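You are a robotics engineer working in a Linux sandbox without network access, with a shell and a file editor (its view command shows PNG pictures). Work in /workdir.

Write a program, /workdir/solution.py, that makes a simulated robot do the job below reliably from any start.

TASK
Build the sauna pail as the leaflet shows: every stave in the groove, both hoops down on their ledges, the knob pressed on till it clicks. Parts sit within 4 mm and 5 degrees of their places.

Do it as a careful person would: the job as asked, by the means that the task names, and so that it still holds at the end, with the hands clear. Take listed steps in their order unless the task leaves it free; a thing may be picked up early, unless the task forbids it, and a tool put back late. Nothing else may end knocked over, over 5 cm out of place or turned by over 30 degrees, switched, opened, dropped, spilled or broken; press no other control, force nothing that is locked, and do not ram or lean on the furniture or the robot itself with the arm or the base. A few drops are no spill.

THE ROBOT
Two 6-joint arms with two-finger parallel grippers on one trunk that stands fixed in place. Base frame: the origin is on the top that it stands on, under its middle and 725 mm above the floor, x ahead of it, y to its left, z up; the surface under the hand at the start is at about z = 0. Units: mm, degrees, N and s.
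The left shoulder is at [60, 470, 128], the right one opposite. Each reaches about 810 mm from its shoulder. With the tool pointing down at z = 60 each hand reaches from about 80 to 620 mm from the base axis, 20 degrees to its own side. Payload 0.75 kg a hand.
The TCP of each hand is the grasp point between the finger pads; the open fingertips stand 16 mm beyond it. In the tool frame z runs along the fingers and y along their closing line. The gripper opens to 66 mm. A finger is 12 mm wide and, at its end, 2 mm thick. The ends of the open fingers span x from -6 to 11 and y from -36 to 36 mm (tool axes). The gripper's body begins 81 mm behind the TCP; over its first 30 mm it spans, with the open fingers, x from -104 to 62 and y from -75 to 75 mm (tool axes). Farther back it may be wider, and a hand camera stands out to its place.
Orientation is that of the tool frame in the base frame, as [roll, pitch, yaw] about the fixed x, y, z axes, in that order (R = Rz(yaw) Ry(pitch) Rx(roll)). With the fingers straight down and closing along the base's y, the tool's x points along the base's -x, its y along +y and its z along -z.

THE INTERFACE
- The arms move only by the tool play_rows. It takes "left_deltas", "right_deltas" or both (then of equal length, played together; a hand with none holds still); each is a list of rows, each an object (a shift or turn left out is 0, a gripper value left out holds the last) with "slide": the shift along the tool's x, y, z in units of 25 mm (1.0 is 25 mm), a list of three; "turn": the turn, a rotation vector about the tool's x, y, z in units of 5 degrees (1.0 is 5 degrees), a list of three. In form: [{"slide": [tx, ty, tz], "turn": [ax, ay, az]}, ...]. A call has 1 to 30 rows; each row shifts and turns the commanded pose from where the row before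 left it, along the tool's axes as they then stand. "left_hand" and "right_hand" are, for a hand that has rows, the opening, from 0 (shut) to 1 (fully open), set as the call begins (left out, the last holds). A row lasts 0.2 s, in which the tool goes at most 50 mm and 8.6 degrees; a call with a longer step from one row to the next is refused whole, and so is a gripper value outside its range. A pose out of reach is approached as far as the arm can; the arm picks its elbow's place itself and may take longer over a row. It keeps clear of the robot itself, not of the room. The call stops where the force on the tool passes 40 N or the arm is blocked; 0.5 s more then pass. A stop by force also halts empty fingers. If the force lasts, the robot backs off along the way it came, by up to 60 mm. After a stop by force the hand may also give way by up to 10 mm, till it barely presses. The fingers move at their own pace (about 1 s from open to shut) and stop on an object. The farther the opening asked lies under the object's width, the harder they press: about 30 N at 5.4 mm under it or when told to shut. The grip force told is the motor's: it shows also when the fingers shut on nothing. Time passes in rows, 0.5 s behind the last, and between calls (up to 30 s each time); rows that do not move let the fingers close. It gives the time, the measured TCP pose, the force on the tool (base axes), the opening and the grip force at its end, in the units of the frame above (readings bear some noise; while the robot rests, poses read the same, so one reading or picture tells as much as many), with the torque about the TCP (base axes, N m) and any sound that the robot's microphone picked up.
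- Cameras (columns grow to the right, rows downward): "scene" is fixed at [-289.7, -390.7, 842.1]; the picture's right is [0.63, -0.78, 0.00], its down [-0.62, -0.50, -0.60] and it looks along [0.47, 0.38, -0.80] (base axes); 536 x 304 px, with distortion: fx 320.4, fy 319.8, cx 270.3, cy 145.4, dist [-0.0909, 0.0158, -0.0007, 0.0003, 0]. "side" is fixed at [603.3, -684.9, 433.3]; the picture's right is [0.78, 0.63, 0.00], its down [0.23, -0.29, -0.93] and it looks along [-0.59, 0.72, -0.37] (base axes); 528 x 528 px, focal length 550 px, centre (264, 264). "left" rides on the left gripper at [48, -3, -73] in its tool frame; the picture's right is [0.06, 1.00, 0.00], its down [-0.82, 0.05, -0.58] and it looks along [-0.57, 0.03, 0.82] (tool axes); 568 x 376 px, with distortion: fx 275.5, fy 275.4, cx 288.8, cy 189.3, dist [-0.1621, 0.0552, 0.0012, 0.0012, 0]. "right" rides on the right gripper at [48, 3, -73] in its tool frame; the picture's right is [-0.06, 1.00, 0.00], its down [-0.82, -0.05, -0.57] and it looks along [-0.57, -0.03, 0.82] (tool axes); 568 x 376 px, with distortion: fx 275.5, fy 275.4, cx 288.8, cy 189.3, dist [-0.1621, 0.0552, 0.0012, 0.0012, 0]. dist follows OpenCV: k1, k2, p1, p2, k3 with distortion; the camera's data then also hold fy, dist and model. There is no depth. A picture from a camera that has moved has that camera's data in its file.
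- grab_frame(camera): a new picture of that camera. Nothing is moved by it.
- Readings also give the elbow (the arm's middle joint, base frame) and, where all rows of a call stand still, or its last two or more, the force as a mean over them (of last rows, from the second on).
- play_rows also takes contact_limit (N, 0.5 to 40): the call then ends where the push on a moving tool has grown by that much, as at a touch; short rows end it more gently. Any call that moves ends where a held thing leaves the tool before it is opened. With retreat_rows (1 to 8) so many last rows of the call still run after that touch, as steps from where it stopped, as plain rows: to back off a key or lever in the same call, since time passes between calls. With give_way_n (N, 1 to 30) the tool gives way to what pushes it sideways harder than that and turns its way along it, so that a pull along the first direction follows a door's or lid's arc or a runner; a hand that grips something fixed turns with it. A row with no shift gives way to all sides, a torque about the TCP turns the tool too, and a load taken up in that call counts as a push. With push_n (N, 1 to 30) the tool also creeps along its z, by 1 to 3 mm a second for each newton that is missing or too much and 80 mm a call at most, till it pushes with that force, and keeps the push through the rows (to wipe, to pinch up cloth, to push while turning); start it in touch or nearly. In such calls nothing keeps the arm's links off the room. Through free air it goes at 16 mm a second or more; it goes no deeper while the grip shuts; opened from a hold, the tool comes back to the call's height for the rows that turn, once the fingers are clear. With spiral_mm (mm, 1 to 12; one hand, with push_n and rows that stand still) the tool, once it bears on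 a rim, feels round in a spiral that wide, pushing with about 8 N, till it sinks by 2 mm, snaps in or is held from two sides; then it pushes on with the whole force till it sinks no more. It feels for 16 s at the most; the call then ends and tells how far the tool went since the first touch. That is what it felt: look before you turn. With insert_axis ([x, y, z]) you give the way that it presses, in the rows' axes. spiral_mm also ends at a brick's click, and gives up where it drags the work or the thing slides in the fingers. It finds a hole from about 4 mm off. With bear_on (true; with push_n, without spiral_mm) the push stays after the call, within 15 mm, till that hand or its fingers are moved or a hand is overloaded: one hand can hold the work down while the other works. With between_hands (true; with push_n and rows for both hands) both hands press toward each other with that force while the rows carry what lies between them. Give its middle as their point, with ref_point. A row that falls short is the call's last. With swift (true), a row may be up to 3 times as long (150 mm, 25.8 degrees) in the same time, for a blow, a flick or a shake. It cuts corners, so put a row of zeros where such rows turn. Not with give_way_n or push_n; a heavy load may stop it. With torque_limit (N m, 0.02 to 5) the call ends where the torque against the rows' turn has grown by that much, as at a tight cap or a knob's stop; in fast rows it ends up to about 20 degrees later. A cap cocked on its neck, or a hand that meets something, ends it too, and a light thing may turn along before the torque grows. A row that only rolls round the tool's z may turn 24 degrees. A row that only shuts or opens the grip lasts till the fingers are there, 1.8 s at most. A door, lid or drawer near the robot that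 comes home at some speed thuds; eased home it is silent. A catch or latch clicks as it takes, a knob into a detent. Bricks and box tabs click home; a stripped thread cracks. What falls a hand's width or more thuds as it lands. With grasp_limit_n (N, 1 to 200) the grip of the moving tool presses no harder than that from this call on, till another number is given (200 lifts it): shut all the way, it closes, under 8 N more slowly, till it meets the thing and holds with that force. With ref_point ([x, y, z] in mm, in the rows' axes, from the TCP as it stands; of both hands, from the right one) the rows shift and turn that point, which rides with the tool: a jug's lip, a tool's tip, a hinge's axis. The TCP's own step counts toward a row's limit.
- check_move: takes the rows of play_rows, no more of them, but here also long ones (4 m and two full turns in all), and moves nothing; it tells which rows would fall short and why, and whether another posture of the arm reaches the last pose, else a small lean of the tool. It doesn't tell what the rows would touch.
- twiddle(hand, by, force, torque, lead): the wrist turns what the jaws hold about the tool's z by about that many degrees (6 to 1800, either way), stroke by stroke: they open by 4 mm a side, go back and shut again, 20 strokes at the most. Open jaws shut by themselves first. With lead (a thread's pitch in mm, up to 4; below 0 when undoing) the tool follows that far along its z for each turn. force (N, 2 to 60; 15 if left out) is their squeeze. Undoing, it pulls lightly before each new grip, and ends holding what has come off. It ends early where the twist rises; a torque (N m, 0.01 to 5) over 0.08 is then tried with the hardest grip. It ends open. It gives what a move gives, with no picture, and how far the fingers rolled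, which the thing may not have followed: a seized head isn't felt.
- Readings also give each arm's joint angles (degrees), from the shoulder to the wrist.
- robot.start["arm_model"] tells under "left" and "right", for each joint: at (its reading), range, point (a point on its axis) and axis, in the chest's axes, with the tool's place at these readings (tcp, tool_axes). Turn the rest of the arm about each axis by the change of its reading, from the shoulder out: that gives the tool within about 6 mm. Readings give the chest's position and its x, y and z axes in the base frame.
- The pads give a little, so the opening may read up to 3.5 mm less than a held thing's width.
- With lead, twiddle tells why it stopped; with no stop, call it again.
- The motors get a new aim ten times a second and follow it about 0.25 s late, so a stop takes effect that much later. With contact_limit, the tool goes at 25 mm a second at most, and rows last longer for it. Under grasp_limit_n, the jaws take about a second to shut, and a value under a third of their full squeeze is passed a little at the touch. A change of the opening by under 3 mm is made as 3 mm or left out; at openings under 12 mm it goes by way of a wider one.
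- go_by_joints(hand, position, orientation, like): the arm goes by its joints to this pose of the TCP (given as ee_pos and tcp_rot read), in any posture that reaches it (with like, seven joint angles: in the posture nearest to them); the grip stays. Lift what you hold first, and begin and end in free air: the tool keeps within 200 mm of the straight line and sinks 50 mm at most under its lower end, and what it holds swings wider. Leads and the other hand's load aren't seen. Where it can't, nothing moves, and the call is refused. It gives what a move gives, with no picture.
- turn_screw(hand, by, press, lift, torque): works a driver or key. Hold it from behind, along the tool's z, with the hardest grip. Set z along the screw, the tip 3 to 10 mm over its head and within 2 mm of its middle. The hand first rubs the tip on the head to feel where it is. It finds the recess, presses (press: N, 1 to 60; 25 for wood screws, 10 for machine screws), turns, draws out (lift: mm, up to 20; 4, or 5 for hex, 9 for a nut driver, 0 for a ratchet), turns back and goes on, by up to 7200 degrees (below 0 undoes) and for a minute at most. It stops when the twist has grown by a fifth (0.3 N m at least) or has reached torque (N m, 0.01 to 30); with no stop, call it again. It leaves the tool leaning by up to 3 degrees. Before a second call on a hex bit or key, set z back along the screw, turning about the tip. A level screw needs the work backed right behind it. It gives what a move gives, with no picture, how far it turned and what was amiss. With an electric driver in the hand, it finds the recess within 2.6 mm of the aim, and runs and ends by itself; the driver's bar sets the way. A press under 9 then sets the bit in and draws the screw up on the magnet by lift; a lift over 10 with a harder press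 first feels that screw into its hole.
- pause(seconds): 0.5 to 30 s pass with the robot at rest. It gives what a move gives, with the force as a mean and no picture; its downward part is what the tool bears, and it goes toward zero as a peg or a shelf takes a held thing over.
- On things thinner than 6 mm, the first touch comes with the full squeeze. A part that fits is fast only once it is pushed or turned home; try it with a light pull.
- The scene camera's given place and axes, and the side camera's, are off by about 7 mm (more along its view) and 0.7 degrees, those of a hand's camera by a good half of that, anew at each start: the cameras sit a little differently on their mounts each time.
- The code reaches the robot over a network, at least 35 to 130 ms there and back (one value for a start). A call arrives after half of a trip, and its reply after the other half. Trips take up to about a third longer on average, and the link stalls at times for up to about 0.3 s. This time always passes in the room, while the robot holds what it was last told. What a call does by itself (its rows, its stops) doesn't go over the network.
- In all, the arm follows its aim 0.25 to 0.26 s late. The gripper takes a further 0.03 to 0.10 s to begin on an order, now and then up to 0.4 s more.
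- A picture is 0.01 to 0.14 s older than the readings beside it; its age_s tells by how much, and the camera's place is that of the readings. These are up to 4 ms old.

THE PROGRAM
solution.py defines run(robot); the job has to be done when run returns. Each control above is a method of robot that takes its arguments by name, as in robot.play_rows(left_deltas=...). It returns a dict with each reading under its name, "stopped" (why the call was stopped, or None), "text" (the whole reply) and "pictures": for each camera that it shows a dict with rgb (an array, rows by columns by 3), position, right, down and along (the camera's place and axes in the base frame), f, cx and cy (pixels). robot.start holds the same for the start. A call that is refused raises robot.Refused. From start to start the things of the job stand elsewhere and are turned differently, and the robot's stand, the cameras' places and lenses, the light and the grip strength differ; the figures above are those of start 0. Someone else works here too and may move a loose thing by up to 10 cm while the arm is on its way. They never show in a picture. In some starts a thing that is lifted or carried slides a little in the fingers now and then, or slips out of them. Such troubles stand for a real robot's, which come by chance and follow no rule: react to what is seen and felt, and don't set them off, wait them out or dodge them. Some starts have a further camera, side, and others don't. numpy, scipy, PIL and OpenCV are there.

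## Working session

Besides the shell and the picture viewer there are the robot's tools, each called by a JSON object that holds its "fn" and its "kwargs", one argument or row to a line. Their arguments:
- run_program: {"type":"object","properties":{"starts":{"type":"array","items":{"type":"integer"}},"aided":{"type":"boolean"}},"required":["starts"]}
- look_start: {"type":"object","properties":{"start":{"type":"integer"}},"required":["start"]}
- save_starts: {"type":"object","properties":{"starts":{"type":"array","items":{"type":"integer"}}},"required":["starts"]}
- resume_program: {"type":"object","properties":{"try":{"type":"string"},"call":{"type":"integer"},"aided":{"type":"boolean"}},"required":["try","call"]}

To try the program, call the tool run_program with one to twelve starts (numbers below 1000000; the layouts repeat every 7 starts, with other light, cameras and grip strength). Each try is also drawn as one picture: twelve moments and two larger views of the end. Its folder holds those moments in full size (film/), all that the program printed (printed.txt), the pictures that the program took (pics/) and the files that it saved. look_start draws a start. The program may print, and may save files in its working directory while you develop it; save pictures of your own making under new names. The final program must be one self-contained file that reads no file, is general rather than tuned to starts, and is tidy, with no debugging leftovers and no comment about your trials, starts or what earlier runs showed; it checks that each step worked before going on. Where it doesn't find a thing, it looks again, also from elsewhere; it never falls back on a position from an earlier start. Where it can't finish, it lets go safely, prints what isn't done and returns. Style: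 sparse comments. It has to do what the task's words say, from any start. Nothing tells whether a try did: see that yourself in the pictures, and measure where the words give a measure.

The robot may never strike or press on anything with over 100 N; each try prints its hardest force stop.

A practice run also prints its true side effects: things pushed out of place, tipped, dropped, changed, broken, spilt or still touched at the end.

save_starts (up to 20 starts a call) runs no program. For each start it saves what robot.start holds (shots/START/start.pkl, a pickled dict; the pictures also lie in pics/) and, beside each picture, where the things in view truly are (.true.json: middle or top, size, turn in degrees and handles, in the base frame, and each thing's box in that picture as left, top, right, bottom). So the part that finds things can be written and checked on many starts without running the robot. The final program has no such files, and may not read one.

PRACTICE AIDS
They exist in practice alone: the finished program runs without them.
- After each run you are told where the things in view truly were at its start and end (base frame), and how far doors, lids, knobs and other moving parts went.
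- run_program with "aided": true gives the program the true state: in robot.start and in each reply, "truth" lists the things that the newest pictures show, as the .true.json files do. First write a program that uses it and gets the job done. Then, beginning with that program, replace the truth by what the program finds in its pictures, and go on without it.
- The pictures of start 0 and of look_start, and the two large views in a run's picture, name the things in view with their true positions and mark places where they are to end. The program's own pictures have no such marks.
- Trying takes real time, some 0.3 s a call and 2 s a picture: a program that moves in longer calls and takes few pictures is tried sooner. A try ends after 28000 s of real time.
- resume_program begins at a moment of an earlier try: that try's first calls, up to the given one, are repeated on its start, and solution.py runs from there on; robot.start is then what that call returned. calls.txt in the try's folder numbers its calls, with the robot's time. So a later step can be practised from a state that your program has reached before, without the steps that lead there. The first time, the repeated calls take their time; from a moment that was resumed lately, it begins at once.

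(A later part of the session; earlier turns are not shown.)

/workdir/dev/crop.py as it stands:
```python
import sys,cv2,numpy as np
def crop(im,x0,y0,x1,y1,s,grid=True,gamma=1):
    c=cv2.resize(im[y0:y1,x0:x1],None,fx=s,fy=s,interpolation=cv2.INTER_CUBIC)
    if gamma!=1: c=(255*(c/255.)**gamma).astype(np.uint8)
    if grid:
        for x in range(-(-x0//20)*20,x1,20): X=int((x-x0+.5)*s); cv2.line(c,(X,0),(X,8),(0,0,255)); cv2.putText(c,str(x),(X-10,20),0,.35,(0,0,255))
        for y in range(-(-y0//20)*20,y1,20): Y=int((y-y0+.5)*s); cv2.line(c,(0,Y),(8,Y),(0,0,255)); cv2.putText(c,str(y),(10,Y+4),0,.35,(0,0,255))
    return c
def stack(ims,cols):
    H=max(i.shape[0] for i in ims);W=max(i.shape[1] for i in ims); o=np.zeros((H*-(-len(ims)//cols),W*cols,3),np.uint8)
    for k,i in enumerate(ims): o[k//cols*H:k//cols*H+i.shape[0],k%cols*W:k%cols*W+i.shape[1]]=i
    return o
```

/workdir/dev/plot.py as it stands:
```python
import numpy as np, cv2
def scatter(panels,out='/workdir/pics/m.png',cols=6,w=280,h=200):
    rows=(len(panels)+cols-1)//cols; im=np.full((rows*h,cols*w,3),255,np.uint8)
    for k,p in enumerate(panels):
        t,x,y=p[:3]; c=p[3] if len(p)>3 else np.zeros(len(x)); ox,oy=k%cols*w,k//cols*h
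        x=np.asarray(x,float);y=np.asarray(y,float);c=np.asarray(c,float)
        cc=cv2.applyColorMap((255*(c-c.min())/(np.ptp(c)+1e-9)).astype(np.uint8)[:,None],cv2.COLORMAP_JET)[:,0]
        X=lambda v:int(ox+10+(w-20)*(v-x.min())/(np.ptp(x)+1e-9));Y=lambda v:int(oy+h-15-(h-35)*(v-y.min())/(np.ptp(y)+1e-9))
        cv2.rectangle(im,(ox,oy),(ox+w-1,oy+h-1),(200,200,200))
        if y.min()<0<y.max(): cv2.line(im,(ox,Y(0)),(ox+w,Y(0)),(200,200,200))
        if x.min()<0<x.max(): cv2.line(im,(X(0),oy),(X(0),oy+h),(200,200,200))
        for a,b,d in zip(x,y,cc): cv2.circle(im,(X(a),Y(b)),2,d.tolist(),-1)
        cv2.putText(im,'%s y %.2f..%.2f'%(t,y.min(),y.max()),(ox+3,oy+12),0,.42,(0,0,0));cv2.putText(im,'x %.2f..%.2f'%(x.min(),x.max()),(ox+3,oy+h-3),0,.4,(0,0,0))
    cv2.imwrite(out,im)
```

```bash
cd /workdir; cat dev/src/50_cell.py
```

```text
# ---------------------------------------------------------------- the job

FOOT = vec(8, 0, 0)  # the middle of a stave's foot
CARRY_Z = 155.  # a foot at this height passes over every plain stave
STAVE_SLIPS = [Pose((0, y, z), rot_x(a)) for y in range(-4, 5, 2) for z in np.arange(-19.5, 8, 1.5) for a in range(-6, 7, 3)]
HOOP_SLIPS = [Pose((0, 0, z), rot_of((a, b, 0))) for z in range(-14, 5, 2) for a in range(-9, 10, 3) for b in range(-10, 5, 2)]
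KNOB_SLIPS = [Pose((x, y, z)) for x in range(-6, 7, 2) for y in range(-6, 7, 2) for z in range(-12, 5, 2)]


def stave_grip(shape, side, tilt):
    """The tool in a stave's frame, pinching its faces, with camera and wrist toward one side of it."""
    x, z = (5, 102) if shape is STAVE else (PEG_X, 144)
    return Pose((x, 0, z + tilt / 10), leaning(90 * side, tilt, 90 * side - 180)) @ Pose(-TIP)


class Job:
    def __init__(self, robot):
        self.robot = robot
        self.left, self.right = self.arms = Arm(robot, 'left'), Arm(robot, 'right')
        self.pail = self.pail_at_first = None
        self.knob = self.presser = None  # the knob's pose once it is on the peg, and the arm that put it there
        self.racks = {}
        self.racked = {arm: rack_layout(arm is self.left) for arm in self.arms}
        self.placed = {}  # slot: shape and pose in the pail's frame
        self.carried = set()  # hoops that have been taken toward the pail

    def other(self, arm):
        return self.left if arm is self.right else self.right

    def scene(self):
        picture = self.robot.grab_frame(camera='scene')['pictures']['scene']
        LOG.append(dict(kind='scene', pic=picture)); note('   scene', len(LOG) - 1)  #DBG
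        return View(picture)

    def park(self, arm):
        goal = Pose((250, 400 * arm.side, 310), DOWN)
        if arm.pose.gap(goal)[0] > 30:
            if arm.pose.p[2] < 200:
                arm.line(arm.pose.shifted(50 * UP), step=12)
            arm.line(arm.within_reach(at_height(arm.pose, max(arm.pose.p[2], 255)), goal.p), step=30)
            arm.line(goal, step=35, opening=FULL_OPEN)

    def let_go(self):
        """Puts what the hands hold back where it was taken, and parks them."""
        for arm in sorted(self.arms, key=lambda arm: bool(arm.load)):
            if arm.load:
                home = arm.holding_at(arm.load.origin)
                if norm((arm.pose.p - home.p)[:2]) > 15:
                    height = home.p[2] + (CARRY_Z if 'stave' in arm.load.name else 225)
                    arm.line(arm.within_reach(at_height(arm.pose, height), home.p), at_height(home, height))
                arm.lower(home, TIP, (20, 14, 7, 1))
                arm.grip(min(arm.width + 20, FULL_OPEN))
            self.park(arm)

    def attempt(self, step, *args, tries=4):
        for left in reversed(range(tries)):
            try:
                return step(*args)
            except Trouble as trouble:
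                note('   TROUBLE', trouble)  #DBG
                if not left:
                    raise
                print(f'Trying again, as {trouble}.')
                self.let_go()

    def vantage(self, arm, target, axes, distance, above=12.):
        """The tool's pose from which its camera sees the target, so many degrees above the picture's middle."""
        camera = axes @ arm.mount.R
        return Pose(target - distance * camera @ rot_x(above)[:, 2], camera) @ arm.mount.inv()

    def standing_staves(self):
        return ([(shape, self.pail @ pose) for shape, pose in self.placed.values()]
                + [(shape, rack @ pose) for arm, rack in self.racks.items() for shape, pose in self.racked[arm]])

    def room(self, tool):
        """How far the hand's body keeps from the table, the trunk, the racks and the pail."""
        columns = [((0, 0), 45, 500), (self.pail.p, RING_OUTER, TOP_Z if self.placed else RIM_Z)]
        columns += [(rack.p, 90, RACK_Z + (STAVE_HEIGHT if self.racked[arm] else 20)) for arm, rack in self.racks.items()]
        if self.placed:
            columns.append(((self.pail @ slot(0)).p, 28, FLOOR_Z + PEG_Z))
        points = tool(HAND_BODY)
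        return min(points[:, 2].min(), *(np.maximum(np.linalg.norm(points[:, :2] - middle[:2], axis=1) - radius,
                                                    points[:, 2] - top).min() for middle, radius, top in columns))

    def strain(self, arm, *tools):
        """A cost for poses that are out of reach or too near to something."""
        return 20 * max(2 - min(map(arm.slack, tools)), 0) + 4 * max(10 - min(map(self.room, tools)), 0)

    # ------------------------------------------------------------ getting ready

    def calibrate(self):
        """Finds the pail's bottom and, from many views of it, what the joint readings are off by."""
        for arm in self.arms:
            arm.jump(arm.pose.shifted(20 * UP))
            self.park(arm)
        sightings = []
        for arm in self.arms:
            own = self.sight_disc(arm)
            _, corrections, agreeing = calibrate(own) if own else (None, None, 0)
            if agreeing < max(4, len(own) - 1):
                raise Trouble(f'the {arm.name} hand got no steady view of the bottom')
            arm.offsets = corrections[arm][:6]
            sightings += own
        pail, corrections, agreeing = calibrate(sightings)
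        if agreeing < len(sightings) - 2:
            raise Trouble('the hands do not agree on where the bottom is')
        self.pail = self.pail_at_first = standing(*pail.p, wrap(bearing(pail.R[:, 0]), 30))
        for arm in self.arms:
            arm.offsets, arm.mount = corrections[arm][:6], arm.mount.nudged(corrections[arm][6:])

    def sight_disc(self, arm):
        middle, score = spot_disc(self.scene(), vec(190, 0, RIM_Z), 220)
        note('scene disc', middle, score)  #DBG
        views, sightings = [], []
        for towards, tilt, yaw in ((20, 22, 0), (70, 30, 45), (60, 25, 100), (20, 28, 60), (-10, 32, 5),
                                   (10, 30, -45), (45, 22, -90), (75, 30, -30)):
            goals = (self.vantage(arm, middle, leaning(towards * arm.side, t, yaw * arm.side), 275, 14)
                     for t in (tilt, tilt + 7, tilt + 14))
            goal = next((goal for goal in goals if arm.slack(goal) > 0 and goal.p[2] > 170), None)
            if goal:
                if not views:
                    arm.line(at_height(goal, 280), step=35)
                arm.line(goal, step=30, rest=2)
                views.append(arm.look())
        self.park(arm)
        if views:
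            arm.mount = fit_mount(arm, views) or arm.mount
        for view in views:
            view.pose = arm.forward(view.q) @ arm.mount
            fit = fit_disc(view, middle, 110, (30, 30, 20, 6, 6, 15))
            note('  disc', (fit.share, fit.count) if fit else None)  #DBG
            if fit:
                sightings.append((arm, view.q, view.pose.inv() @ fit.pose))
        return sightings

    def find_rack(self, arm):
        middle = vec(self.pail_at_first.p[0] + 60, self.pail_at_first.p[1] + 240 * arm.side, RACK_Z + STAVE_HEIGHT)
        for shift, yaw in ((0, 0), (0, 60), (60, -30), (-60, 20)):
            target = middle + (0, shift, 0)
            goal = self.vantage(arm, target, leaning(30 * arm.side, 10, yaw * arm.side), 230, 18)
            arm.line(arm.within_reach(goal, arm.shoulder + (200, 0, 0)), step=30, rest=2)
            fit = fit_rack(arm.look(), self.racked[arm], target, 120)
            if fit:
                self.racks[arm] = level(fit.pose, RACK_Z)
                return
        raise Trouble(f'the {arm.name} rack was not found')

    def see_pail(self, view, held=()):
        """Brings the pail's pose up to date from a close view. Tells whether the view agrees with it."""
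        disc = DISC.only(lambda p: ~np.isin(np.round(np.arctan2(p[:, 1], p[:, 0]) * 6 / np.pi) % 12, list(self.placed)))
        others = [*self.standing_staves(), *held]
        fit = Fit(view, [disc, RING], level(self.pail, RIM_Z), (2, 2, 1, .3, .3, 1), others, reaches=(6, 4, 2.5, 1.5))
        note('   pail', fit.share, fit.count, fit.pose.p, turn_of(fit.pose.R), '+-', fit.doubt())  #DBG
        if fit.count > max(8, .6 * fit.total, min(.8 * fit.total, 25)):
            self.pail = fit.pose
        return fit.share > .5 or fit.total < 30 and bool(self.placed)

    def find_pail(self, arm):
        """Looks for the pail afresh, as it may have been moved."""
        for yaw, tilt in ((0, 20), (60, 25), (-60, 25)):
            goal = self.vantage(arm, self.pail.p, leaning(40 * arm.side, tilt, yaw * arm.side), 370, 14)
            arm.line(arm.within_reach(at_height(arm.pose, 260), goal.p), arm.within_reach(goal, arm.shoulder + (250, 0, 0)),
                     step=25, rest=2, opening=FULL_OPEN)
            view, before = arm.look(), self.pail
            if self.placed:
                whole = Shape.joined([*self.placed.values(), (DISC, Pose())])
                for span in (110, 10):
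                    self.pail = slid(view, whole, self.pail, span, turns=range(-15, 16, 3))
            else:
                fit = fit_disc(view, self.pail.p, 130, (10, 10, 2, .5, .5, 15))
                self.pail = standing(*fit.pose.p, wrap(bearing(fit.pose.R[:, 0]) - 5, 30) + 5) if fit else before
            if self.see_pail(view):
                return
            self.pail = before
        raise Trouble('the pail was not found')

    def move_pail(self):
        """Draws the empty pail a little away from the trunk, so that the arms reach every slot."""
        first, arm = self.pail_at_first, self.right
        yaw = bearing(first.R[:, 0])
        goal = standing(first.p[0] + np.clip(262 - first.p[0], 0, 44), first.p[1], RIM_Z, min(15, yaw + 25))
        for _ in range(5):
            grip = Pose(R=rot_z(-25 - bearing(self.pail.R[:, 0]))) @ Pose((93.1, 0, 5), leaning(0, 0, 90))
            arm.line((level(self.pail, RIM_Z) @ grip).shifted(150 * UP), step=30, opening=40, rest=2)
            if not self.see_pail(arm.look()):
                self.find_pail(arm)
                continue
            pail = level(self.pail, RIM_Z)
            shift, turn = pail.gap(goal)
            note('drag', shift, turn)  #DBG
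            if shift < 4 and turn < 3:
                return self.park(arm)
            arm.line((pail @ grip).shifted(35 * UP), opening=14)
            arm.lower(pail @ grip, TIP, (20, 14, 0))
            arm.grip(0)
            note('   width', arm.width)  #DBG
            if 1.5 < arm.width < 6:
                arm.line(goal @ grip, step=5, rest=2)
                self.pail = arm.pose @ grip.inv()
            arm.grip(14)
            arm.line(arm.pose.shifted(30 * UP), step=10)
        raise Trouble('the bottom could not be drawn within reach')

    # ------------------------------------------------------------ staves

    def plan_stave(self, arm, k):
        """Which stave to take for a slot, and how to hold it."""
        shape, place = HANDLE if k == 0 else STAVE, level(self.pail, RIM_Z) @ slot(k)
        options = []
        for side, tilt in itertools.product((1, -1), range(0, 45, 2)):
            if k in (1, 2, 10, 11) and side != arm.side or k in (1, 11) and tilt < 12:
                continue  # the hand has to lean away from the handle
            grip = stave_grip(shape, side, tilt)
            slack = min(arm.slack(place @ Pose(shift) @ grip) for shift in ((0, 0, 0), (5, 0, 50)))
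            for item in self.racked[arm]:
                if item[0] is shape:
                    tool = self.racks[arm] @ item[1] @ grip
                    both = min(slack, *(arm.slack(tool.shifted(z * UP)) - 1 for z in (0, 145)))
                    crowded = tilt > 20 and any(norm(pose.p - item[1].p - (0, 60 * side, 0)) < 1 for _, pose in self.racked[arm])
                    cost = (abs(tilt - 10) + 8 * ((k + side) % 12 in self.placed) + 40 * max(.6 - both, 0) + 50 * crowded
                            - side * arm.joints_for(tool)[0] / 20)
                    options.append((cost, both, item, grip, side, tilt))
        _, slack, item, grip, side, tilt = min(options, key=lambda option: option[0])
        note('== slot', k, arm.name, 'side', side, 'tilt', tilt, 'slack', slack, item[1].p)  #DBG
        if slack < -.5:
            raise Trouble(f'slot {k} is out of reach')
        return item, grip

    def take_stave(self, arm, item, grip):
        shape, pose = item[0], self.racks[arm] @ item[1]
        others = [other for other in self.standing_staves() if norm(other[1].p - pose.p) > 1]
        above = (pose @ grip).shifted((37 if shape is STAVE else 60) * UP)
        arm.line(at_height(above, max(above.p[2], 235)), above, step=30, opening=36, rest=2)
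        fit = Fit(arm.look(), [shape], pose, (3, 3, 1.2, .5, .5, 3), others, above=35, reaches=(10, 6, 3, 1.5))
        note('   rack stave', fit.share, fit.count, (pose.inv() @ fit.pose).p, turn_of(pose.R.T @ fit.pose.R))  #DBG
        if fit.share < .4:
            raise Trouble('a stave is not where it was')
        arm.lower(fit.pose @ grip, TIP, (10, 5, 0))
        arm.grasp('stave', fit.pose, 5, 14)
        held = arm.load.pose
        arm.load.pose = held.shifted(-held(grip(TIP)) * (0, 1, 0))
        arm.line(arm.pose.shifted(22 * UP), step=6)
        arm.line(at_height(fit.pose, CARRY_Z) @ grip, rest=2)
        self.see_held(arm, arm.look(), shape)

    def see_held(self, arm, view, shape):
        """Finds how the stave sits in the fingers now."""
        before = arm.load.pose  #DBG
        fit = refit(view, shape, arm.held, arm.load.pose.inv()(TIP), STAVE_SLIPS, (1, 1.5, 2, 1, .7, 1))
        if fit.share > .4:
            arm.load.pose = arm.pose.inv() @ fit.pose
        note('   in hand', fit.share, fit.count, (before.inv() @ arm.load.pose).p, turn_of(before.R.T @ arm.load.pose.R), '+-', fit.doubt((0, 0, -105)))  #DBG

    def see_placed(self, view, k, held=()):
        shape, pose = self.placed[k]
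        others = [(s, self.pail @ p) for j, (s, p) in self.placed.items() if j != k] + list(held)
        raised = [Pose((0, 0, z)) for z in range(2, 28, 2)] if not held else []
        fit = refit(view, shape, self.pail @ pose, FOOT, raised, (.5, 1, 1, .3, .5, .5), others, RIM_Z + 3, (5, 3, 2, 1.5))
        now = slot(k).inv() @ self.pail.inv() @ fit.pose  #DBG
        note('   placed', k, fit.share, fit.count, now.p, turn_of(now.R))  #DBG
        seen = fit.share > .5 and fit.count > 15
        if seen:
            self.placed[k] = shape, self.pail.inv() @ fit.pose
        return seen

    def gap_middle(self, view, k, held):
        """How far along the groove the stave should stand from its slot's middle."""
        aside = {}
        for side in (1, -1):
            j = (k + side) % 12
            if j in self.placed:
                self.see_placed(view, j, held)
                aside[side] = (slot(j).inv() @ self.placed[j][1])(vec(5, 0, 60))[1]
        note('   aside', aside)  #DBG
        if len(aside) == 2:
            return (aside[1] + aside[-1]) / 2
        return sum(side * np.clip(side * value, -1.5, 0) for side, value in aside.items())

    def set_stave(self, arm, k, shape):
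        def tool(out, aside, height):
            """With the foot so far out from the slot, along it and above the rim."""
            return arm.holding_at(self.pail @ slot(k) @ Pose((out, aside, RIM_Z - FLOOR_Z + height)))

        def wide_of(height):
            return next((t for t in (tool(out, 0, height) for out in (15, 11, 8)) if arm.slack(t) > 0), tool(5, 0, height))

        def overhead():
            return arm.within_reach(wide_of(CARRY_Z - RIM_Z), arm.load.origin.p, 0)

        arm.line(overhead(), step=25)
        for extra in (0, 0, .6, -.6, 1.2, 0, .6):
            arm.line(wide_of(30), step=15, rest=2)
            view = arm.look()
            self.see_held(arm, view, shape)
            if not self.see_pail(view, [(shape, arm.held)]):
                arm.line(overhead(), arm.holding_at(at_height(arm.load.origin, CARRY_Z)))
                self.find_pail(self.other(arm))
                if not self.placed:
                    self.move_pail()
                self.park(self.other(arm))
                arm.line(overhead())
                continue
            aside = self.gap_middle(view, k, [(shape, arm.held)])
            arm.line(tool(4.5, aside, 22), step=8)
            rim, foot = tool(.5 + extra, aside, 0), arm.load.pose(FOOT)
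            arm.lower(rim, foot, (11, 7, 4, 1.5))
            note('   at rim', (self.pail @ slot(k)).inv()(arm.pose(foot)) - FOOT - (0, 0, 26))  #DBG
            arm.inch(rim.shifted(1.5 * UP), foot, -6 * UP, .3)
            if rim.p[2] - arm.pose.p[2] < 3.5:
                arm.inch(arm.pose, foot, -3 * UP)
            note('   depth', rim.p[2] - arm.pose.p[2], (self.pail @ slot(k)).inv()(arm.pose(foot)) - FOOT)  #DBG
            if rim.p[2] - arm.pose.p[2] > 3.5 and self.seat_stave(arm, k, shape, aside):
                return aside
            arm.line(tool(.5, aside, 14), step=8)
        raise Trouble(f'the stave for slot {k} does not enter the groove')

    def seat_stave(self, arm, k, shape, aside):
        """Takes a stave that has entered the groove down to its floor. Tells whether it got there."""
        place, foot = self.pail @ slot(k) @ Pose((0, aside, 1.5)), arm.load.pose(FOOT)
        seated = arm.holding_at(place)
        for share in (.5, 1):
            depth = arm.pose(foot)[2] - seated(foot)[2]
            if depth > 14 and share == 1:
                break
            arm.inch(seated.shifted(depth * UP), foot, -share * depth * UP)
        self.see_held(arm, arm.look(), shape)
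        miss = place.inv()(arm.held(FOOT)) - FOOT
        note('   seated', miss, slant(arm.held))  #DBG
        return miss[2] < 9 and abs(miss[0]) < 5 and abs(miss[1]) < 7

    def check_stave(self, arm, k, grip):
        """Looks whether the stave stands on the groove's floor, and presses it down if it is high."""
        for _ in range(3):
            view = arm.look()
            self.see_pail(view)
            seen = self.see_placed(view, k)
            shape, pose = self.placed[k]
            high = (slot(k).inv() @ pose).p[2]
            if seen and high < 2.5:
                return
            above = arm.pose
            if seen:
                top = vec(5, 0, STAVE_HEIGHT) if shape is STAVE else vec(PEG_X, 0, PEG_Z)
                arm.grip(0)
                arm.lower(self.pail @ pose @ Pose(top, grip.R) @ Pose(-TIP), TIP, (7, 4))
                arm.press(high + 5, 10)
                self.placed[k] = shape, at_height(pose, FLOOR_Z - RIM_Z)
            arm.line(above.shifted(15 * UP), step=10, rest=2, opening=36)
        raise Trouble(f'the stave in slot {k} is not seen standing in the groove')

    def move_stave(self, arm, k):
        if arm not in self.racks:
            self.find_rack(arm)
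        item, grip = self.plan_stave(arm, k)
        try:
            self.take_stave(arm, item, grip)
        except Trouble:
            self.let_go()
            del self.racks[arm]
            raise
        aside = self.set_stave(arm, k, item[0])
        arm.grip(28)
        self.racked[arm].remove(item)
        self.placed[k] = item[0], slot(k) @ Pose((0, aside, 0))
        return grip

    def stave(self, arm, k):
        grip = self.attempt(self.move_stave, arm, k)
        arm.line(arm.pose.shifted((65 if k == 0 else 50) * UP), step=12, rest=2)
        self.check_stave(arm, k, grip)
        arm.line(arm.within_reach(at_height(arm.pose, 240), self.racks[arm].p, 0), step=25)

    def staves(self, arm, slots):
        for k in slots:
            self.stave(arm, k)
            save(self, k)  #DBG
        self.park(arm)
```

```bash
cd /workdir; cat dev/src/60_hoops.py dev/src/70_knob.py dev/src/90_run.py; cat dev/b.sh dev/build.py dev/rep.py dev/sh.py dev/last.sh dev/x6.py dev/g4.py
```

```text
    # ------------------------------------------------------------ hoops

    def watch(self, arm, height):
        """Brings a free hand to where its camera overlooks the pail."""
        axes = leaning(90 * arm.side, 33, -90 * arm.side)
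        goal = self.vantage(arm, at_height(self.pail, height).p, axes, 290 + (125 - height) / 2, 14)
        arm.line(goal, step=30, rest=2, opening=FULL_OPEN)

    def see_wall(self, view, others=()):
        """The pail's pose from the tops of its staves."""
        pose = level(self.pail, RIM_Z)
        for span in (0, 40):
            if span:
                pose = slid(view, WALL, pose, span, others, turns=(-6, -3, 0, 3, 6))
            fit = Fit(view, [WALL], pose, (4, 4, 2, .4, .4, 1.5), others, reaches=(6, 4, 2.5, 1.5))
            note('   wall', fit.share, fit.count, fit.pose(vec(0, 0, TOP_Z - RIM_Z)), turn_of(fit.pose.R), '+-', fit.doubt((0, 0, 102)))  #DBG
            if fit.share > .6 and fit.count > 35:
                return fit.pose
        raise Trouble('the pail was not found')

    def hoop_on_pail(self, arm, hoop):
        """The hoop's pose if it lies round the staves."""
        self.watch(arm, 95)
        view = arm.look()
        self.pail = self.see_wall(view)
        hiding = [(WALL, self.pail)]
        ticks = np.arange(-14, 14.1, 2)
        poses = [self.pail @ Pose((0, 0, z - RIM_Z), rot_of((a, b, 0))) for a in ticks for b in ticks if np.hypot(a, b) < 15
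                 for z in np.arange(FLOOR_Z + hoop.ledge, TOP_Z + 6, 2.5)]
        guess = best_of(view, hoop, [self.pail @ Pose((0, 0, 100 - RIM_Z))] + poses, hiding)
        fit = Fit(view, [hoop], guess, (1.5, 1.5, 4, 2, 2, .01), hiding, reaches=(6, 4, 2.5, 1.5))
        note('   on pail', fit.share, fit.count, fit.pose.p - self.pail.p + (0, 0, RIM_Z), 'tilt', fit.pose.R[:2, 2] * 57.3, '+-', fit.doubt())  #DBG
        return fit.pose if fit.share > .5 and fit.count > 20 else None

    def find_hoop(self, arm, hoop):
        hiding = [(BULK, self.pail)]
        expected = vec(self.pail_at_first.p[0] - 135, self.pail_at_first.p[1] + 240 * arm.side, 0)
        spotted, score = spot_hoop(self.scene(), hoop, expected, 260, hiding)
        note('scene hoop', spotted, score)  #DBG
        for middle in (spotted, expected, expected + (120, 0, 0), expected + (0, 100 * arm.side, 0)):
            goals = (self.vantage(arm, middle, leaning(0, tilt, 0), 290, 14) for tilt in range(10, 60, 5))
            goal = next((goal for goal in goals if not self.strain(arm, goal)), None)
            if goal:
                arm.line(at_height(goal, 250), goal, step=30, rest=2, opening=FULL_OPEN)
                fit = fit_hoop(arm.look(), hoop, middle, 130, hiding)
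                if fit:
                    return fit.pose.p
        raise Trouble(f'the {hoop.name} was not found')

    def plan_hoop(self, arm, hoop, middle):
        """The hoop turned so that its x points to where it is pinched, the grip, and that bearing over the pail."""
        options = []
        for side, tilt in itertools.product((1, -1), range(0, 46, 5)):
            grip = Pose(hoop.pinch + (3 + tilt / 12) * UP, leaning(90 * side, tilt, 90 * side - 180)) @ Pose(-TIP)
            pick = min((self.strain(arm, *(standing(*middle[:2], z, a) @ grip for z in (0, 70))) + abs(a) / 10, a)
                       for a in range(-150, 151, 10))
            put = min((self.strain(arm, *(standing(*self.pail.p[:2], z, a * arm.side) @ grip for z in (132, 230)))
                       + abs(a - 90) / 3, a * arm.side) for a in range(60, 131, 10))
            options.append((pick[0] + put[0] + tilt, side, tilt, standing(*middle[:2], 0, pick[1]), grip, put[1]))
        best = min(options, key=lambda option: option[0])
        note('== hoop', best[:3], bearing(best[3].R[:, 0]), best[5])  #DBG
        return best[3:]

    def take_hoop(self, arm, hoop, pose, grip):
        arm.line((pose @ grip).shifted(140 * UP), (pose @ grip).shifted(55 * UP), step=25, opening=26, rest=2)
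        fit = Fit(arm.look(), [hoop], pose, (3, 1.5, 1, .3, .3, .01), reaches=(12, 7, 4, 2))
        note('   near', fit.share, fit.count, fit.total, fit.pose.p - pose.p)  #DBG
        if fit.share < .3:
            raise Trouble(f'the {hoop.name} is not where it was')
        pose = level(fit.pose, 0)
        arm.lower(pose @ grip, TIP, (20, 11, 4))
        arm.inch((pose @ grip).shifted(4 * UP), TIP, -4 * UP, .8)
        note('   tip', arm.pose(TIP))  #DBG
        arm.grasp(hoop.name, level(arm.pose @ grip.inv(), 0), 1, 6)
        arm.line(arm.pose.shifted(25 * UP), arm.pose.shifted(45 * UP), step=6, rest=2)
        fit = refit(arm.look(), hoop, arm.held, hoop.pinch + 10 * UP, HOOP_SLIPS, (.3, 1, 2, 2, 2, .3))
        sunk = (arm.held.inv() @ fit.pose)(hoop.pinch)[2]
        note('   lifted', fit.share, fit.count, sunk, turn_of(arm.held.R.T @ fit.pose.R))  #DBG
        if fit.share > .6:
            arm.load.pose = arm.pose.inv() @ fit.pose
            if sunk < -5:
                raise Trouble(f'the {hoop.name} has slid in the fingers')

    def set_hoop(self, arm, hoop, towards):
        eye = self.other(arm)

        def tool(z, far, tilt, wide=0.):
            """With the hoop shifted away from the hand, tilted down that way, and held wide of the handle."""
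            place = self.pail(vec(wide, 0, z - RIM_Z)) - far * heading(towards)
            return arm.holding_at(Pose(place, rot_z(towards) @ rot_y(-tilt)))

        def see_hoop():
            """From the other hand, whose view is tied to this one's by the pail, and its depth by the pinch."""
            view = eye.look()
            view.pose = self.pail @ seen_from_aside.inv() @ view.pose
            fit = refit(view, hoop, arm.held, hoop.pinch + 10 * UP, HOOP_SLIPS, (2, 2, 3, 2, 2, 1), [(WALL, self.pail)])
            sight, across = fit.pose.p - view.pose.p, arm.pose.R[:, 1]
            pose = fit.pose.shifted(sight * ((arm.pose(TIP) - fit.pose(hoop.pinch + 10 * UP)) @ across) / (sight @ across))
            note('   hoop', fit.share, fit.count, rot_z(-towards) @ (pose.p - self.pail(vec(0, 0, TOP_Z - RIM_Z))), 'tilt', turn_of(rot_z(-towards) @ pose.R), 'slid', (pose.p - fit.pose.p) @ unit(sight), 'moved', (arm.held.inv() @ pose)(hoop.pinch) - hoop.pinch)  #DBG
            if fit.share > .45:
                arm.load.pose = arm.pose.inv() @ pose

        start = arm.held
        arm.line(*map(arm.holding_at, (at_height(start, 90), standing(170, 270 * arm.side, 228, 30 * arm.side))),
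                 tool(228, 0, 0, 15), tool(185, 0, 0, 15), step=20, rest=2)
        self.watch(eye, 125)
        self.pail = self.see_wall(arm.look(), [(hoop, arm.held)])
        seen_from_aside = self.see_wall(eye.look(), [(hoop, arm.held)])
        see_hoop()
        pull = max(0., 3.4 - (hoop.radius - HOOP_WALL - STAVE_STEPS[-1][2]))
        arm.line(tool(162, 2, 4, 5), step=10)
        for extra in (0, 0, 1.5, -1):
            arm.line(tool(149, 2.5, 4, 1), step=6, rest=2)
            see_hoop()
            middle = arm.load.pose.p
            arm.lower(tool(135, 2.5, 4), middle, (6, 3, 0))
            arm.line(tool(134.5, -pull - extra, 4), step=2, rest=2)
            goal = tool(130.5, -pull - extra, 2.5)
            arm.line(goal, step=3, rest=2)
            left = self.pail.inv()(goal(TIP))[2] + RIM_Z - TOP_Z  # till the inner fingertip is level with the staves
            arm.inch(goal, TIP, -np.clip(left + .5, 1, 7) * UP, .7)
            see_hoop()
            edge = self.pail.inv()(arm.held(np.array([hoop.radius * heading(a) for a in range(-90, 91, 15)])))[:, 2]
            note('   edge', edge + RIM_Z - TOP_Z, 'tip', self.pail.inv()(arm.pose(TIP))[2] + RIM_Z - TOP_Z)  #DBG
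            if edge.max() + RIM_Z < TOP_Z - .8:
                break
            arm.line(tool(136, 0, 4), step=4)
        arm.grip(14)
        arm.line(arm.pose.shifted(90 * UP))

    def ease_hoop(self, hoop, pose):
        """Levels a hoop that hangs askew: draws its high side outward and down."""
        high = bearing(-pose.R[:, 2])
        pose = Pose(pose.p, pose.R @ rot_z(-bearing(pose.R[:, 0])))
        options = []
        for arm, a, side, tilt in itertools.product(self.arms, range(-50, 51, 10), (1, -1), range(0, 41, 5)):
            top = pose(rot_z(high + a) @ hoop.pinch + HOOP_HEIGHT * UP)
            tool = Pose(top, rot_z(high + a) @ leaning(90 * side, tilt, 90 * side - 180)) @ Pose(-TIP)
            handle = abs(wrap(high + a - bearing(self.pail.R[:, 0]))) < 32
            options.append((self.strain(arm, tool, tool.shifted(40 * UP)) + abs(a) + tilt / 2 + 500 * handle, arm, tool, high + a))
        _, arm, tool, towards = min(options, key=lambda option: option[0])
        note('== ease', arm.name, high, towards, tool(TIP))  #DBG
        self.park(self.other(arm))
        arm.line(arm.within_reach(at_height(tool, 250), arm.shoulder), tool.shifted(40 * UP), opening=20, rest=2)
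        before, self.pail = self.pail, self.see_wall(arm.look(), [(hoop, pose)])
        tool = tool.shifted(self.pail.p - before.p)
        if tool(TIP)[2] > TOP_Z + 14:
            arm.lower(tool, TIP, (6, -3, -10))
            arm.grip(0)
            edge = Pose(self.pail(vec(0, 0, TOP_Z - RIM_Z + HOOP_HEIGHT - 10)) + (hoop.pinch[0] + 2.5) * heading(towards), tool.R)
            arm.line((edge @ Pose(-TIP)).shifted(UP), step=3)
            arm.line((edge @ Pose(-TIP)).shifted(-8 * UP), step=3)
            arm.grip(14)
        else:
            arm.grip(0)
            arm.lower(tool.shifted(3 * heading(towards)), TIP, (max(TOP_Z - tool(TIP)[2], 0) + 8, 8, 4))
            arm.press(tool(TIP)[2] + 4 - (FLOOR_Z + hoop.ledge + HOOP_HEIGHT), 8, drift=.3 * heading(towards))
            arm.line(arm.pose.shifted(8 * heading(towards) + 3 * UP), step=4)
        arm.line(at_height(arm.pose, TOP_Z + 70))
        self.park(arm)

    def move_hoop(self, arm, hoop):
        eye = self.other(arm)
        pose = self.hoop_on_pail(eye, hoop) if hoop in self.carried else None
        if not pose:
            self.park(eye)
            pose, grip, towards = self.plan_hoop(arm, hoop, self.find_hoop(arm, hoop))
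            self.take_hoop(arm, hoop, pose, grip)
            self.carried.add(hoop)
            self.set_hoop(arm, hoop, towards)
            self.park(arm)
            pose = self.hoop_on_pail(eye, hoop)
        for _ in range(4):
            if not pose:
                raise Trouble(f'the {hoop.name} is not seen on the pail')
            if pose.p[2] < FLOOR_Z + hoop.ledge + 3.5 and slant(pose) < 3.5:
                return self.park(eye)
            save(self, 'askew', pose=pose)  #DBG
            self.ease_hoop(hoop, pose)
            pose = self.hoop_on_pail(eye, hoop)
        raise Trouble(f'the {hoop.name} does not go down on its ledge')

    # ------------------------------------------------------------ knob

    def plan_knob(self, middle):
        """The arm and the tool's pose to take the knob with."""
        options = []
        for arm, towards, tilt in itertools.product(self.arms, range(-90, 91, 5), range(28, 66, 2)):
            tool = Pose((*middle[:2], 14), leaning(towards, tilt, towards - 180)) @ Pose((-3, 0, -7))
            options.append((self.strain(arm, tool, tool.shifted(40 * UP), tool @ Pose((0, 0, -30))) + tilt, arm, tool))
        cost, arm, tool = min(options, key=lambda option: option[0])
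        note('== knob', cost, arm.name, bearing(-tool.R[:, 2]), 180 - slant(tool), arm.slack(tool), self.room(tool))  #DBG
        return arm, tool

    def find_knob(self):
        hiding = [(BULK, self.pail)]
        expected = self.pail_at_first.p + (-170, -100, 0)
        spotted, score = spot_knob(self.scene(), expected, 260, hiding)
        note('scene knob', spotted, score)  #DBG
        for middle in (spotted, expected, expected + (50, -130, 0), expected + (170, -90, 0), expected + (0, 220, 0)):
            middle = middle * (1, 1, 0)
            arm = self.left if middle[1] > 0 else self.right
            goals = (self.vantage(arm, middle, leaning(towards * arm.side, tilt, towards * arm.side - 180), 210, 14)
                     for tilt in range(10, 60, 3) for towards in (35, 60, 90))
            goal = next((goal for goal in goals if not self.strain(arm, goal)), None)
            if goal:
                self.park(self.other(arm))
                arm.line(arm.within_reach(at_height(arm.pose, 250), goal.p), at_height(goal, 250), goal,
                         step=30, rest=2, opening=50)
                fit = fit_knob(arm.look(), middle, 110, hiding)
                if fit:
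                    return arm, level(fit.pose, 0)
        raise Trouble('the knob was not found')

    def take_knob(self):
        finder, pose = self.find_knob()
        arm, tool = self.plan_knob(pose.p)
        grip, near = pose.inv() @ tool, (tool @ Pose((0, 0, -15))).shifted(30 * UP)
        if arm is not finder:
            self.park(finder)
            arm.line(at_height(near, 250), step=30, opening=50)
        arm.line(near, step=15, rest=2)
        fit = Fit(arm.look(), [KNOB], pose, (3, 3, 1.5, .3, .3, .01), reaches=(12, 7, 3, 2))
        note('   near', fit.share, fit.count, fit.pose.p - pose.p, '+-', fit.doubt())  #DBG
        if fit.share < .5:
            raise Trouble('the knob is not where it was')
        pose = level(fit.pose, fit.pose.p[2])
        arm.lower(pose @ grip, vec(3, 0, 7), (20, 13, 6, 0))
        arm.grasp('knob', pose, 22, 36)
        arm.load.pose = arm.load.pose.shifted(-arm.load.pose(vec(0, 0, 14)) * (0, 1, 0))
        arm.line(arm.pose.shifted(40 * UP), step=8)
        return arm

    def set_knob(self, arm):
        peg = level(self.pail, RIM_Z) @ slot(0) @ Pose((PEG_X, 0, PEG_Z))

        def tool(height, aside=(0, 0, 0)):
            yaw = 125 * arm.side - bearing(peg.R[:, 0]) - bearing(-arm.load.pose.R[2])
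            return arm.holding_at(peg @ Pose(height * UP + aside, rot_z(yaw)))

        def seen():
            view = arm.look()
            knob = refit(view, KNOB, arm.held, vec(0, 0, 14), KNOB_SLIPS, (1, 1, 1.5, 1.5, 1.5, .01), reaches=(8, 4, 2.5, 1.5))
            note('   knob', knob.share, knob.count, (arm.held.inv() @ knob.pose).p, turn_of(arm.held.R.T @ knob.pose.R), '+-', knob.doubt())  #DBG
            if knob.share > .5:
                arm.load.pose = arm.pose.inv() @ knob.pose
            top = Fit(view, [PEG], peg, (2, 2, 1, .3, .3, 1), [(KNOB, arm.held)], reaches=(10, 6, 3, 1.5))
            note('   peg', top.share, top.count, (peg.inv() @ top.pose).p, '+-', top.doubt(), 'rel', top.pose.inv()(arm.held.p))  #DBG
            return top.pose if top.share > .4 else peg

        arm.line(arm.pose.shifted(vec(40, 60 * arm.side, 190)), tool(45), tool(24), step=20, rest=2)
        peg = seen()
        for x, y in ((0, 0), (0, 0), (1.5, 0), (-1.5, 0), (0, 1.5), (0, -1.5)):
            arm.line(tool(16), step=6, rest=2)
            peg = seen()
            arm.lower(tool(0, (x, y, 0)), arm.load.pose.p, (9, 6, 3))
            arm.inch(tool(3, (x, y, 0)), arm.load.pose.p, -5 * UP)
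            arm.inch(tool(-2, (x, y, 0)), arm.load.pose.p, -4 * UP, .2)
            depth = -peg.inv()(arm.held.p)[2]
            note('   depth', depth)  #DBG
            if depth > 3.5:
                break
            arm.line(tool(4), step=4)
        else:
            raise Trouble('the knob does not go on the peg')
        arm.inch(arm.pose, TIP, -max(10 - depth, 1) * UP)
        arm.grip(50)
        self.knob = peg.shifted((NECK_Z - PEG_Z + 1) * UP)
        arm.line(arm.pose.shifted(45 * UP), step=10, rest=2)

    def press_knob(self, arm):
        axes = leaning(125 * arm.side, 28, 125 * arm.side - 180)
        tool = Pose(self.knob(KNOB_HEIGHT * UP), axes) @ Pose(-TIP)
        arm.line(arm.within_reach(at_height(arm.pose, max(arm.pose.p[2], 260)), tool.p), tool.shifted(25 * UP), rest=2, opening=50)
        fit = Fit(arm.look(), [KNOB], self.knob, (2, 2, 1.5, .5, .5, .01), reaches=(10, 6, 3, 1.5))
        note('   on peg', fit.share, fit.count, fit.pose.p - self.knob.p)  #DBG
        if fit.share < .45:
            self.knob = None
            raise Trouble('the knob is not seen on the peg')
        tool = tool.shifted(fit.pose.p - self.knob.p)
        arm.grip(0)
        arm.lower(tool, TIP, (10, 6, 2.5))
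        arm.press(10, 33, step=4)
        arm.line(tool.shifted(4 * UP), step=4)
        arm.line(tool.shifted(35 * UP), step=10)
        if not arm.clicked:
            raise Trouble('the knob did not click')

    def move_knob(self):
        if not self.knob:
            self.presser = self.take_knob()
            self.set_knob(self.presser)
            save(self, 'peg', knob=self.knob)  #DBG
        self.press_knob(self.presser)

    # ------------------------------------------------------------ the whole job

    def get_ready(self):
        self.attempt(self.calibrate)
        self.attempt(self.find_rack, self.right)
        self.attempt(self.move_pail)

    def steps(self):
        left, right = self.arms
        return [('finding the bottom', self.get_ready),
                ('the handle stave', lambda: self.stave(left, 0)),
                ('the left staves', lambda: self.staves(left, (1, 2, 3, 4, 5))),
                ('the right staves', lambda: self.staves(right, (6, 7, 11, 10, 8, 9))),
                ('the copper hoop', lambda: self.attempt(self.move_hoop, left, COPPER_HOOP)),
                ('the black hoop', lambda: self.attempt(self.move_hoop, right, BLACK_HOOP)),
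                ('the knob', lambda: self.attempt(self.move_knob))]


def run(robot):
    job = Job(robot)
    steps = job.steps()
    try:
        while steps:
            steps[0][1]()
            save(job, 'step%d' % (8 - len(steps)))  #DBG
            steps.pop(0)
        print('The pail is built.')
    except (Trouble, robot.Refused) as trouble:
        print(f'Stopped, as {trouble}. Not done: {", ".join(name for name, _ in steps)}.')
        note('STOPPED', trouble)  #DBG
    try:
        job.let_go()
    except (Trouble, robot.Refused) as trouble:
        print(f'The hands may not be clear, as {trouble}.')
#!/bin/sh
cd /workdir; python3 dev/build.py dev/x0.py "$@"
import sys,glob,re
final='final' in sys.argv
extra=[a for a in sys.argv[1:] if a.endswith('.py')]
files=[f for f in sorted(glob.glob('/workdir/dev/src/*.py')) ]
s=''.join(open(f).read() for f in files)
open('/workdir/dev/lib.py','w').write(s)
s+=''.join(open(f).read() for f in extra)
if final:
    s=''.join(l for l in s.splitlines(True) if not l.rstrip().endswith('#DBG'))
    s=re.sub(r'\n{4,}','\n\n\n',s)
else:
    s+='''

_run = run
def run(robot):
    import traceback
    class Counted:
        def __getattr__(self, k):
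            a = getattr(robot, k)
            if k in ('start', 'Refused'): return a
            def f(**kw):
                r = a(**kw); CALLS[0] += 1
                if 'truth' in r: LOG.append(dict(kind='truth', truth=r['truth']))
                heard = [l for l in r['text'].split('\\n') if any(w in l for w in ('sound', 'heard', 'click', 'thud', 'microphone'))]
                if heard: note('   ~~', heard)
                return r
            return f
    try:
        _run(Counted())
    except Exception:
        traceback.print_exc(); note(traceback.format_exc())
    finally:
        pickle.dump(LOG, open('log.pkl', 'wb')); open('notes.txt', 'w').write('\\n'.join(NOTES) + '\\n')
'''
open('/workdir/solution.py','w').write(s)
"""rep.py RUN: digest of the notes of each try of a run"""
import sys,glob,re
for d in sorted(glob.glob('/workdir/runs/%s_*'%sys.argv[1]),key=lambda d:int(d.split('start')[1])):
    try: N=open(d+'/notes.txt').read().split('\n')
    except Exception: print(d,'no notes'); continue
    print('#',d[14:],'|',open(d+'/printed.txt').read().strip()[-300:].replace('\n',' / '))
    out=[]; cur=None
    for l in N:
        w=l.split()
        if l.startswith('== slot'): cur=['%s:t%s'%(w[2],w[7])]; out.append(cur)
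        elif l.startswith('=='): cur=[w[1]]; out.append(cur)
        elif cur is None: pass
        elif l.startswith('   depth'): cur.append('d%.0f'%float(w[1]))
        elif l.startswith('   in hand'):
            v=[float(x) for x in re.findall(r'-?\d+\.?\d*(?:e-?\d+)?',l)]
            if v[0]<.55 or max(abs(x) for x in v[2:5])>3.5: cur.append('[%.2f y%.0f z%.0f]'%(v[0],v[3],v[4]))
        elif l.startswith('   edge'): cur.append('e%.1f'%max(float(x) for x in re.findall(r'-?\d+\.?\d*',l.split('tip')[0])))
        elif l.startswith('   lifted'): cur.append('s%.0f'%float(w[3]))
        elif l.startswith('   ~~'): cur.append(l.split('heard:')[-1].strip(" ]'"))
        elif 'TROUBLE' in l or 'STOPPED' in l: cur.append('<'+' '.join(w[1:])+'>')
        elif l.startswith('   !!'): cur.append('!'+('lim' if 'limits' in l else 'reach' if 'reach' in l else 'left' if 'left the' in l else 'stop'))
    pre=[l.strip()[:90] for l in N[:next((i for i,l in enumerate(N) if l.startswith('== slot')),len(N))] if l.startswith(('calib 1','drag','   !!','   TROUBLE'))]
    print('  ',' ; '.join(pre)); print('  ',' | '.join(' '.join(c) for c in out))
from off import *
import argparse,glob
a=argparse.ArgumentParser(); a.add_argument('run'); a.add_argument('n',nargs='+',type=int); a.add_argument('-s',type=float,default=1); a.add_argument('-c',type=int,default=3); a.add_argument('-b',type=int,nargs=4); a.add_argument('-p',action='store_true'); a.add_argument('-g',type=float,default=1); a=a.parse_args()
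L=pickle.load(open(glob.glob('/workdir/runs/%s*'%a.run)[0]+'/log.pkl','rb')); ims=[]
for n in a.n:
    im=cv2.resize(np.asarray(L[n]['pic']['rgb']),None,fx=a.s,fy=a.s,interpolation=cv2.INTER_CUBIC)[...,::-1]; im=(255*(im/255)**a.g).astype(np.uint8).copy()
    for f in L:
        if f['kind']=='fit' and f['n']==n and not a.p:
            for u,m,w in zip(f['uv'],f['miss'],f['weight']): cv2.circle(im,tuple(((u+.5)*a.s-.5).round().astype(int).tolist()),1 if a.s>1.4 else 0,(255,0,0) if w<.15 else (0,255,0) if abs(m)<.8 else (0,0,255),-1)
    if a.b: b=[int(x*a.s) for x in a.b]; im=im[b[1]:b[3],b[0]:b[2]].copy()
    cv2.putText(im,str(n),(3,14),0,.5,(0,255,255)); ims.append(im)
show(ims,min(a.c,len(ims)))
#!/bin/sh
# last.sh [sh.py options]: notes and pictures of the newest run
r=$(ls -d /workdir/runs/* | tail -1); cut -c1-170 $r/notes.txt
cd /workdir/dev; python3 sh.py $(basename $r) $(grep -o "pic [0-9]*" $r/notes.txt | cut -d' ' -f2 | tail -${N:-12}) "$@"

def run(robot):
    J=load(robot,'/workdir/runs/029_start1/state_black.pkl'); L,R=J.arms
    J.attempt(J.move_knob,tries=1)
    J.let_go()
from off import *
import json,glob
for n in range(7):
    J=Job(Fake(n)); T=json.load(open(glob.glob('/workdir/shots/%d/pics/*scene.true.json'%n)[0])); T=T['things'] if isinstance(T,dict) else T
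    p=[t for t in T if t['name']=='pail bottom'][0]; c=p.get('centre',p.get('middle')); yaw=wrap(p['yaw'],30)
    for drag in (41,47):
      out=[]
      turn=min(15-yaw,24)
      pail=standing(c[0]+np.clip(255-c[0],0,drag),c[1]+turn/3,RIM_Z,yaw+turn)
      for arm,k in ((J.left,4),(J.left,5),(J.left,6),(J.right,5),(J.right,6),(J.right,7)):
        best=None
        for tilt in range(0,60,2):
            for side in (1,-1):
                g=stave_grip(STAVE,side,tilt); pl=pail@slot(k)
                s=min(arm.slack(pl@Pose(sh)@g) for sh in ((0,0,0),(6,0,50)))
                if s>.5 and best is None: best=(tilt*side)
        out.append('%s%d:%s'%(arm.name[0],k,best))
      print(n,drag,pail.p[:2],'yaw0 %.0f -> %.0f'%(yaw,yaw+turn),out)
```

```bash
cd /workdir; ls runs | tail -8; python3 dev/rep.py 031; cat dev/off.py
```

```text
026_start1
027_start1
028_start1
029_start1
030_start1
031_start0
031_start2
031_start6
# 031_start0 | Stopped, as the stave in slot 10 is not seen standing in the groove. Not done: the right staves, the copper hoop, the black hoop, the knob.
   calib 14 [0.17 0.12 0.21 0.16 0.08 0.05] [180.66  14.25  32.  ] -16.62 ; drag 44.74 1.43 ; drag 5.26 1.55 ; drag 1.83 0.37
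   0:t10 d4 [0.71 y6 z-0] | 1:t12 d5 | 2:t10 d7 | 3:t10 d4 | 4:t10 d4 [0.46 y0 z0] | 5:t24 !lim d6 | 6:t24 d4 | 7:t10 d4 | 11:t12 d5 d4 | 10:t10 d4 <the stave in slot 10 is not seen standing in the groove>
# 031_start2 | Trying again, as slot 0 is out of reach. / Trying again, as slot 0 is out of reach. / Trying again, as slot 0 is out of reach. / Stopped, as slot 0 is out of reach. Not done: the handle stave, the left staves, the right staves, the copper hoop, the black hoop, the knob.
   !! path beyond limits [ 27.73 -24.52  11.23   1.18 105.64  28.03] [ 65.57  46.31  98.16  2 ; calib 13 [0.41 0.19 0.35 0.26 0.14 0.09] [225.6  -55.31  32.  ] -4.09 ; drag 36.36 19.21 ; drag 2.27 0.64
   0:t14 <slot 0 is out of reach> | 0:t14 <slot 0 is out of reach> | 0:t14 <slot 0 is out of reach> | 0:t14 <slot 0 is out of reach> <slot 0 is out of reach>
# 031_start6 | Trying again, as slot 5 is out of reach. / Trying again, as slot 5 is out of reach. / Trying again, as slot 5 is out of reach. / Stopped, as slot 5 is out of reach. Not done: the left staves, the right staves, the copper hoop, the black hoop, the knob.
   calib 14 [0.23 0.22 0.24 0.19 0.2  0.05] [159.05 -15.61  32.  ] 3.03 ; drag 43.80 11.92 ; drag 53.21 10.55 ; drag 6.05 1.52 ; drag 1.73 1.57
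   0:t10 d5 | 1:t12 d4 [0.53 y1 z-0] | 2:t10 d4 | 3:t2 [0.54 y0 z-0] [0.61 y-2 z-4] d4 [0.34 y0 z0] [0.53 y-3 z-2] d4 [0.43 y-0 z-1] | 4:t12 d4 [0.41 y-1 z-0] | 5:t24 <slot 5 is out of reach> | 5:t24 <slot 5 is out of reach> | 5:t24 <slot 5 is out of reach> | 5:t24 <slot 5 is out of reach> <slot 5 is out of reach>
import sys,pickle; sys.path.insert(0,'/workdir/dev')
from lib import *
import lib
from crop import stack
from plot import scatter
class Fake:
    def __init__(s,n): s.start=pickle.load(open('/workdir/shots/%d/start.pkl'%n,'rb'))
    def grab_frame(s,camera): return {'pictures':{camera:s.next}}
def flush(): print('\n'.join(NOTES)); NOTES.clear()
def draw(view,fits=(),pts=(),s=2,box=None,gamma=1,text=None):
    im=cv2.resize(view.rgb,None,fx=s,fy=s,interpolation=cv2.INTER_CUBIC).clip(0,255); im=(255*(im/255)**gamma).astype(np.uint8)[...,::-1].copy()
    dot=lambda u,c:cv2.circle(im,tuple(((u+.5)*s-.5).round().astype(int).tolist()),1,c,-1)
    for f in fits:
        for o in f.outlines:
            if o.view.rgb is not view.rgb: continue
            for u,m,w in zip(view.project(f.pose(o.points)),o.misses(f.pose),o.weight): dot(u,(255,0,0) if w<.15 else (0,255,0) if abs(m)<.8 else (0,0,255))
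    for P in pts:
        for u in view.project(P):
            if view.inside(u,-1): dot(u,(255,0,255))
    if box is not None: im=im[int(box[1]*s):int(box[3]*s),int(box[0]*s):int(box[2]*s)].copy()
    if text: cv2.putText(im,text,(3,12),0,.45,(0,255,255))
    return im
def show(ims,cols): cv2.imwrite('/workdir/pics/m.png',stack(ims,cols))
def view_of(e):
    v=View(e['pic'])
    if 'pose' in e:
        v.pose=Pose(*e['pose']); v.tool=v.pose@Pose(*e['mount']).inv(); v.q=e['q']
        v.fingers=[(FINGERS[s],v.tool@Pose((0,s*e['width']/2,0))) for s in (1,-1)]
    return v
exec(open('/workdir/dev/x0.py').read())
```

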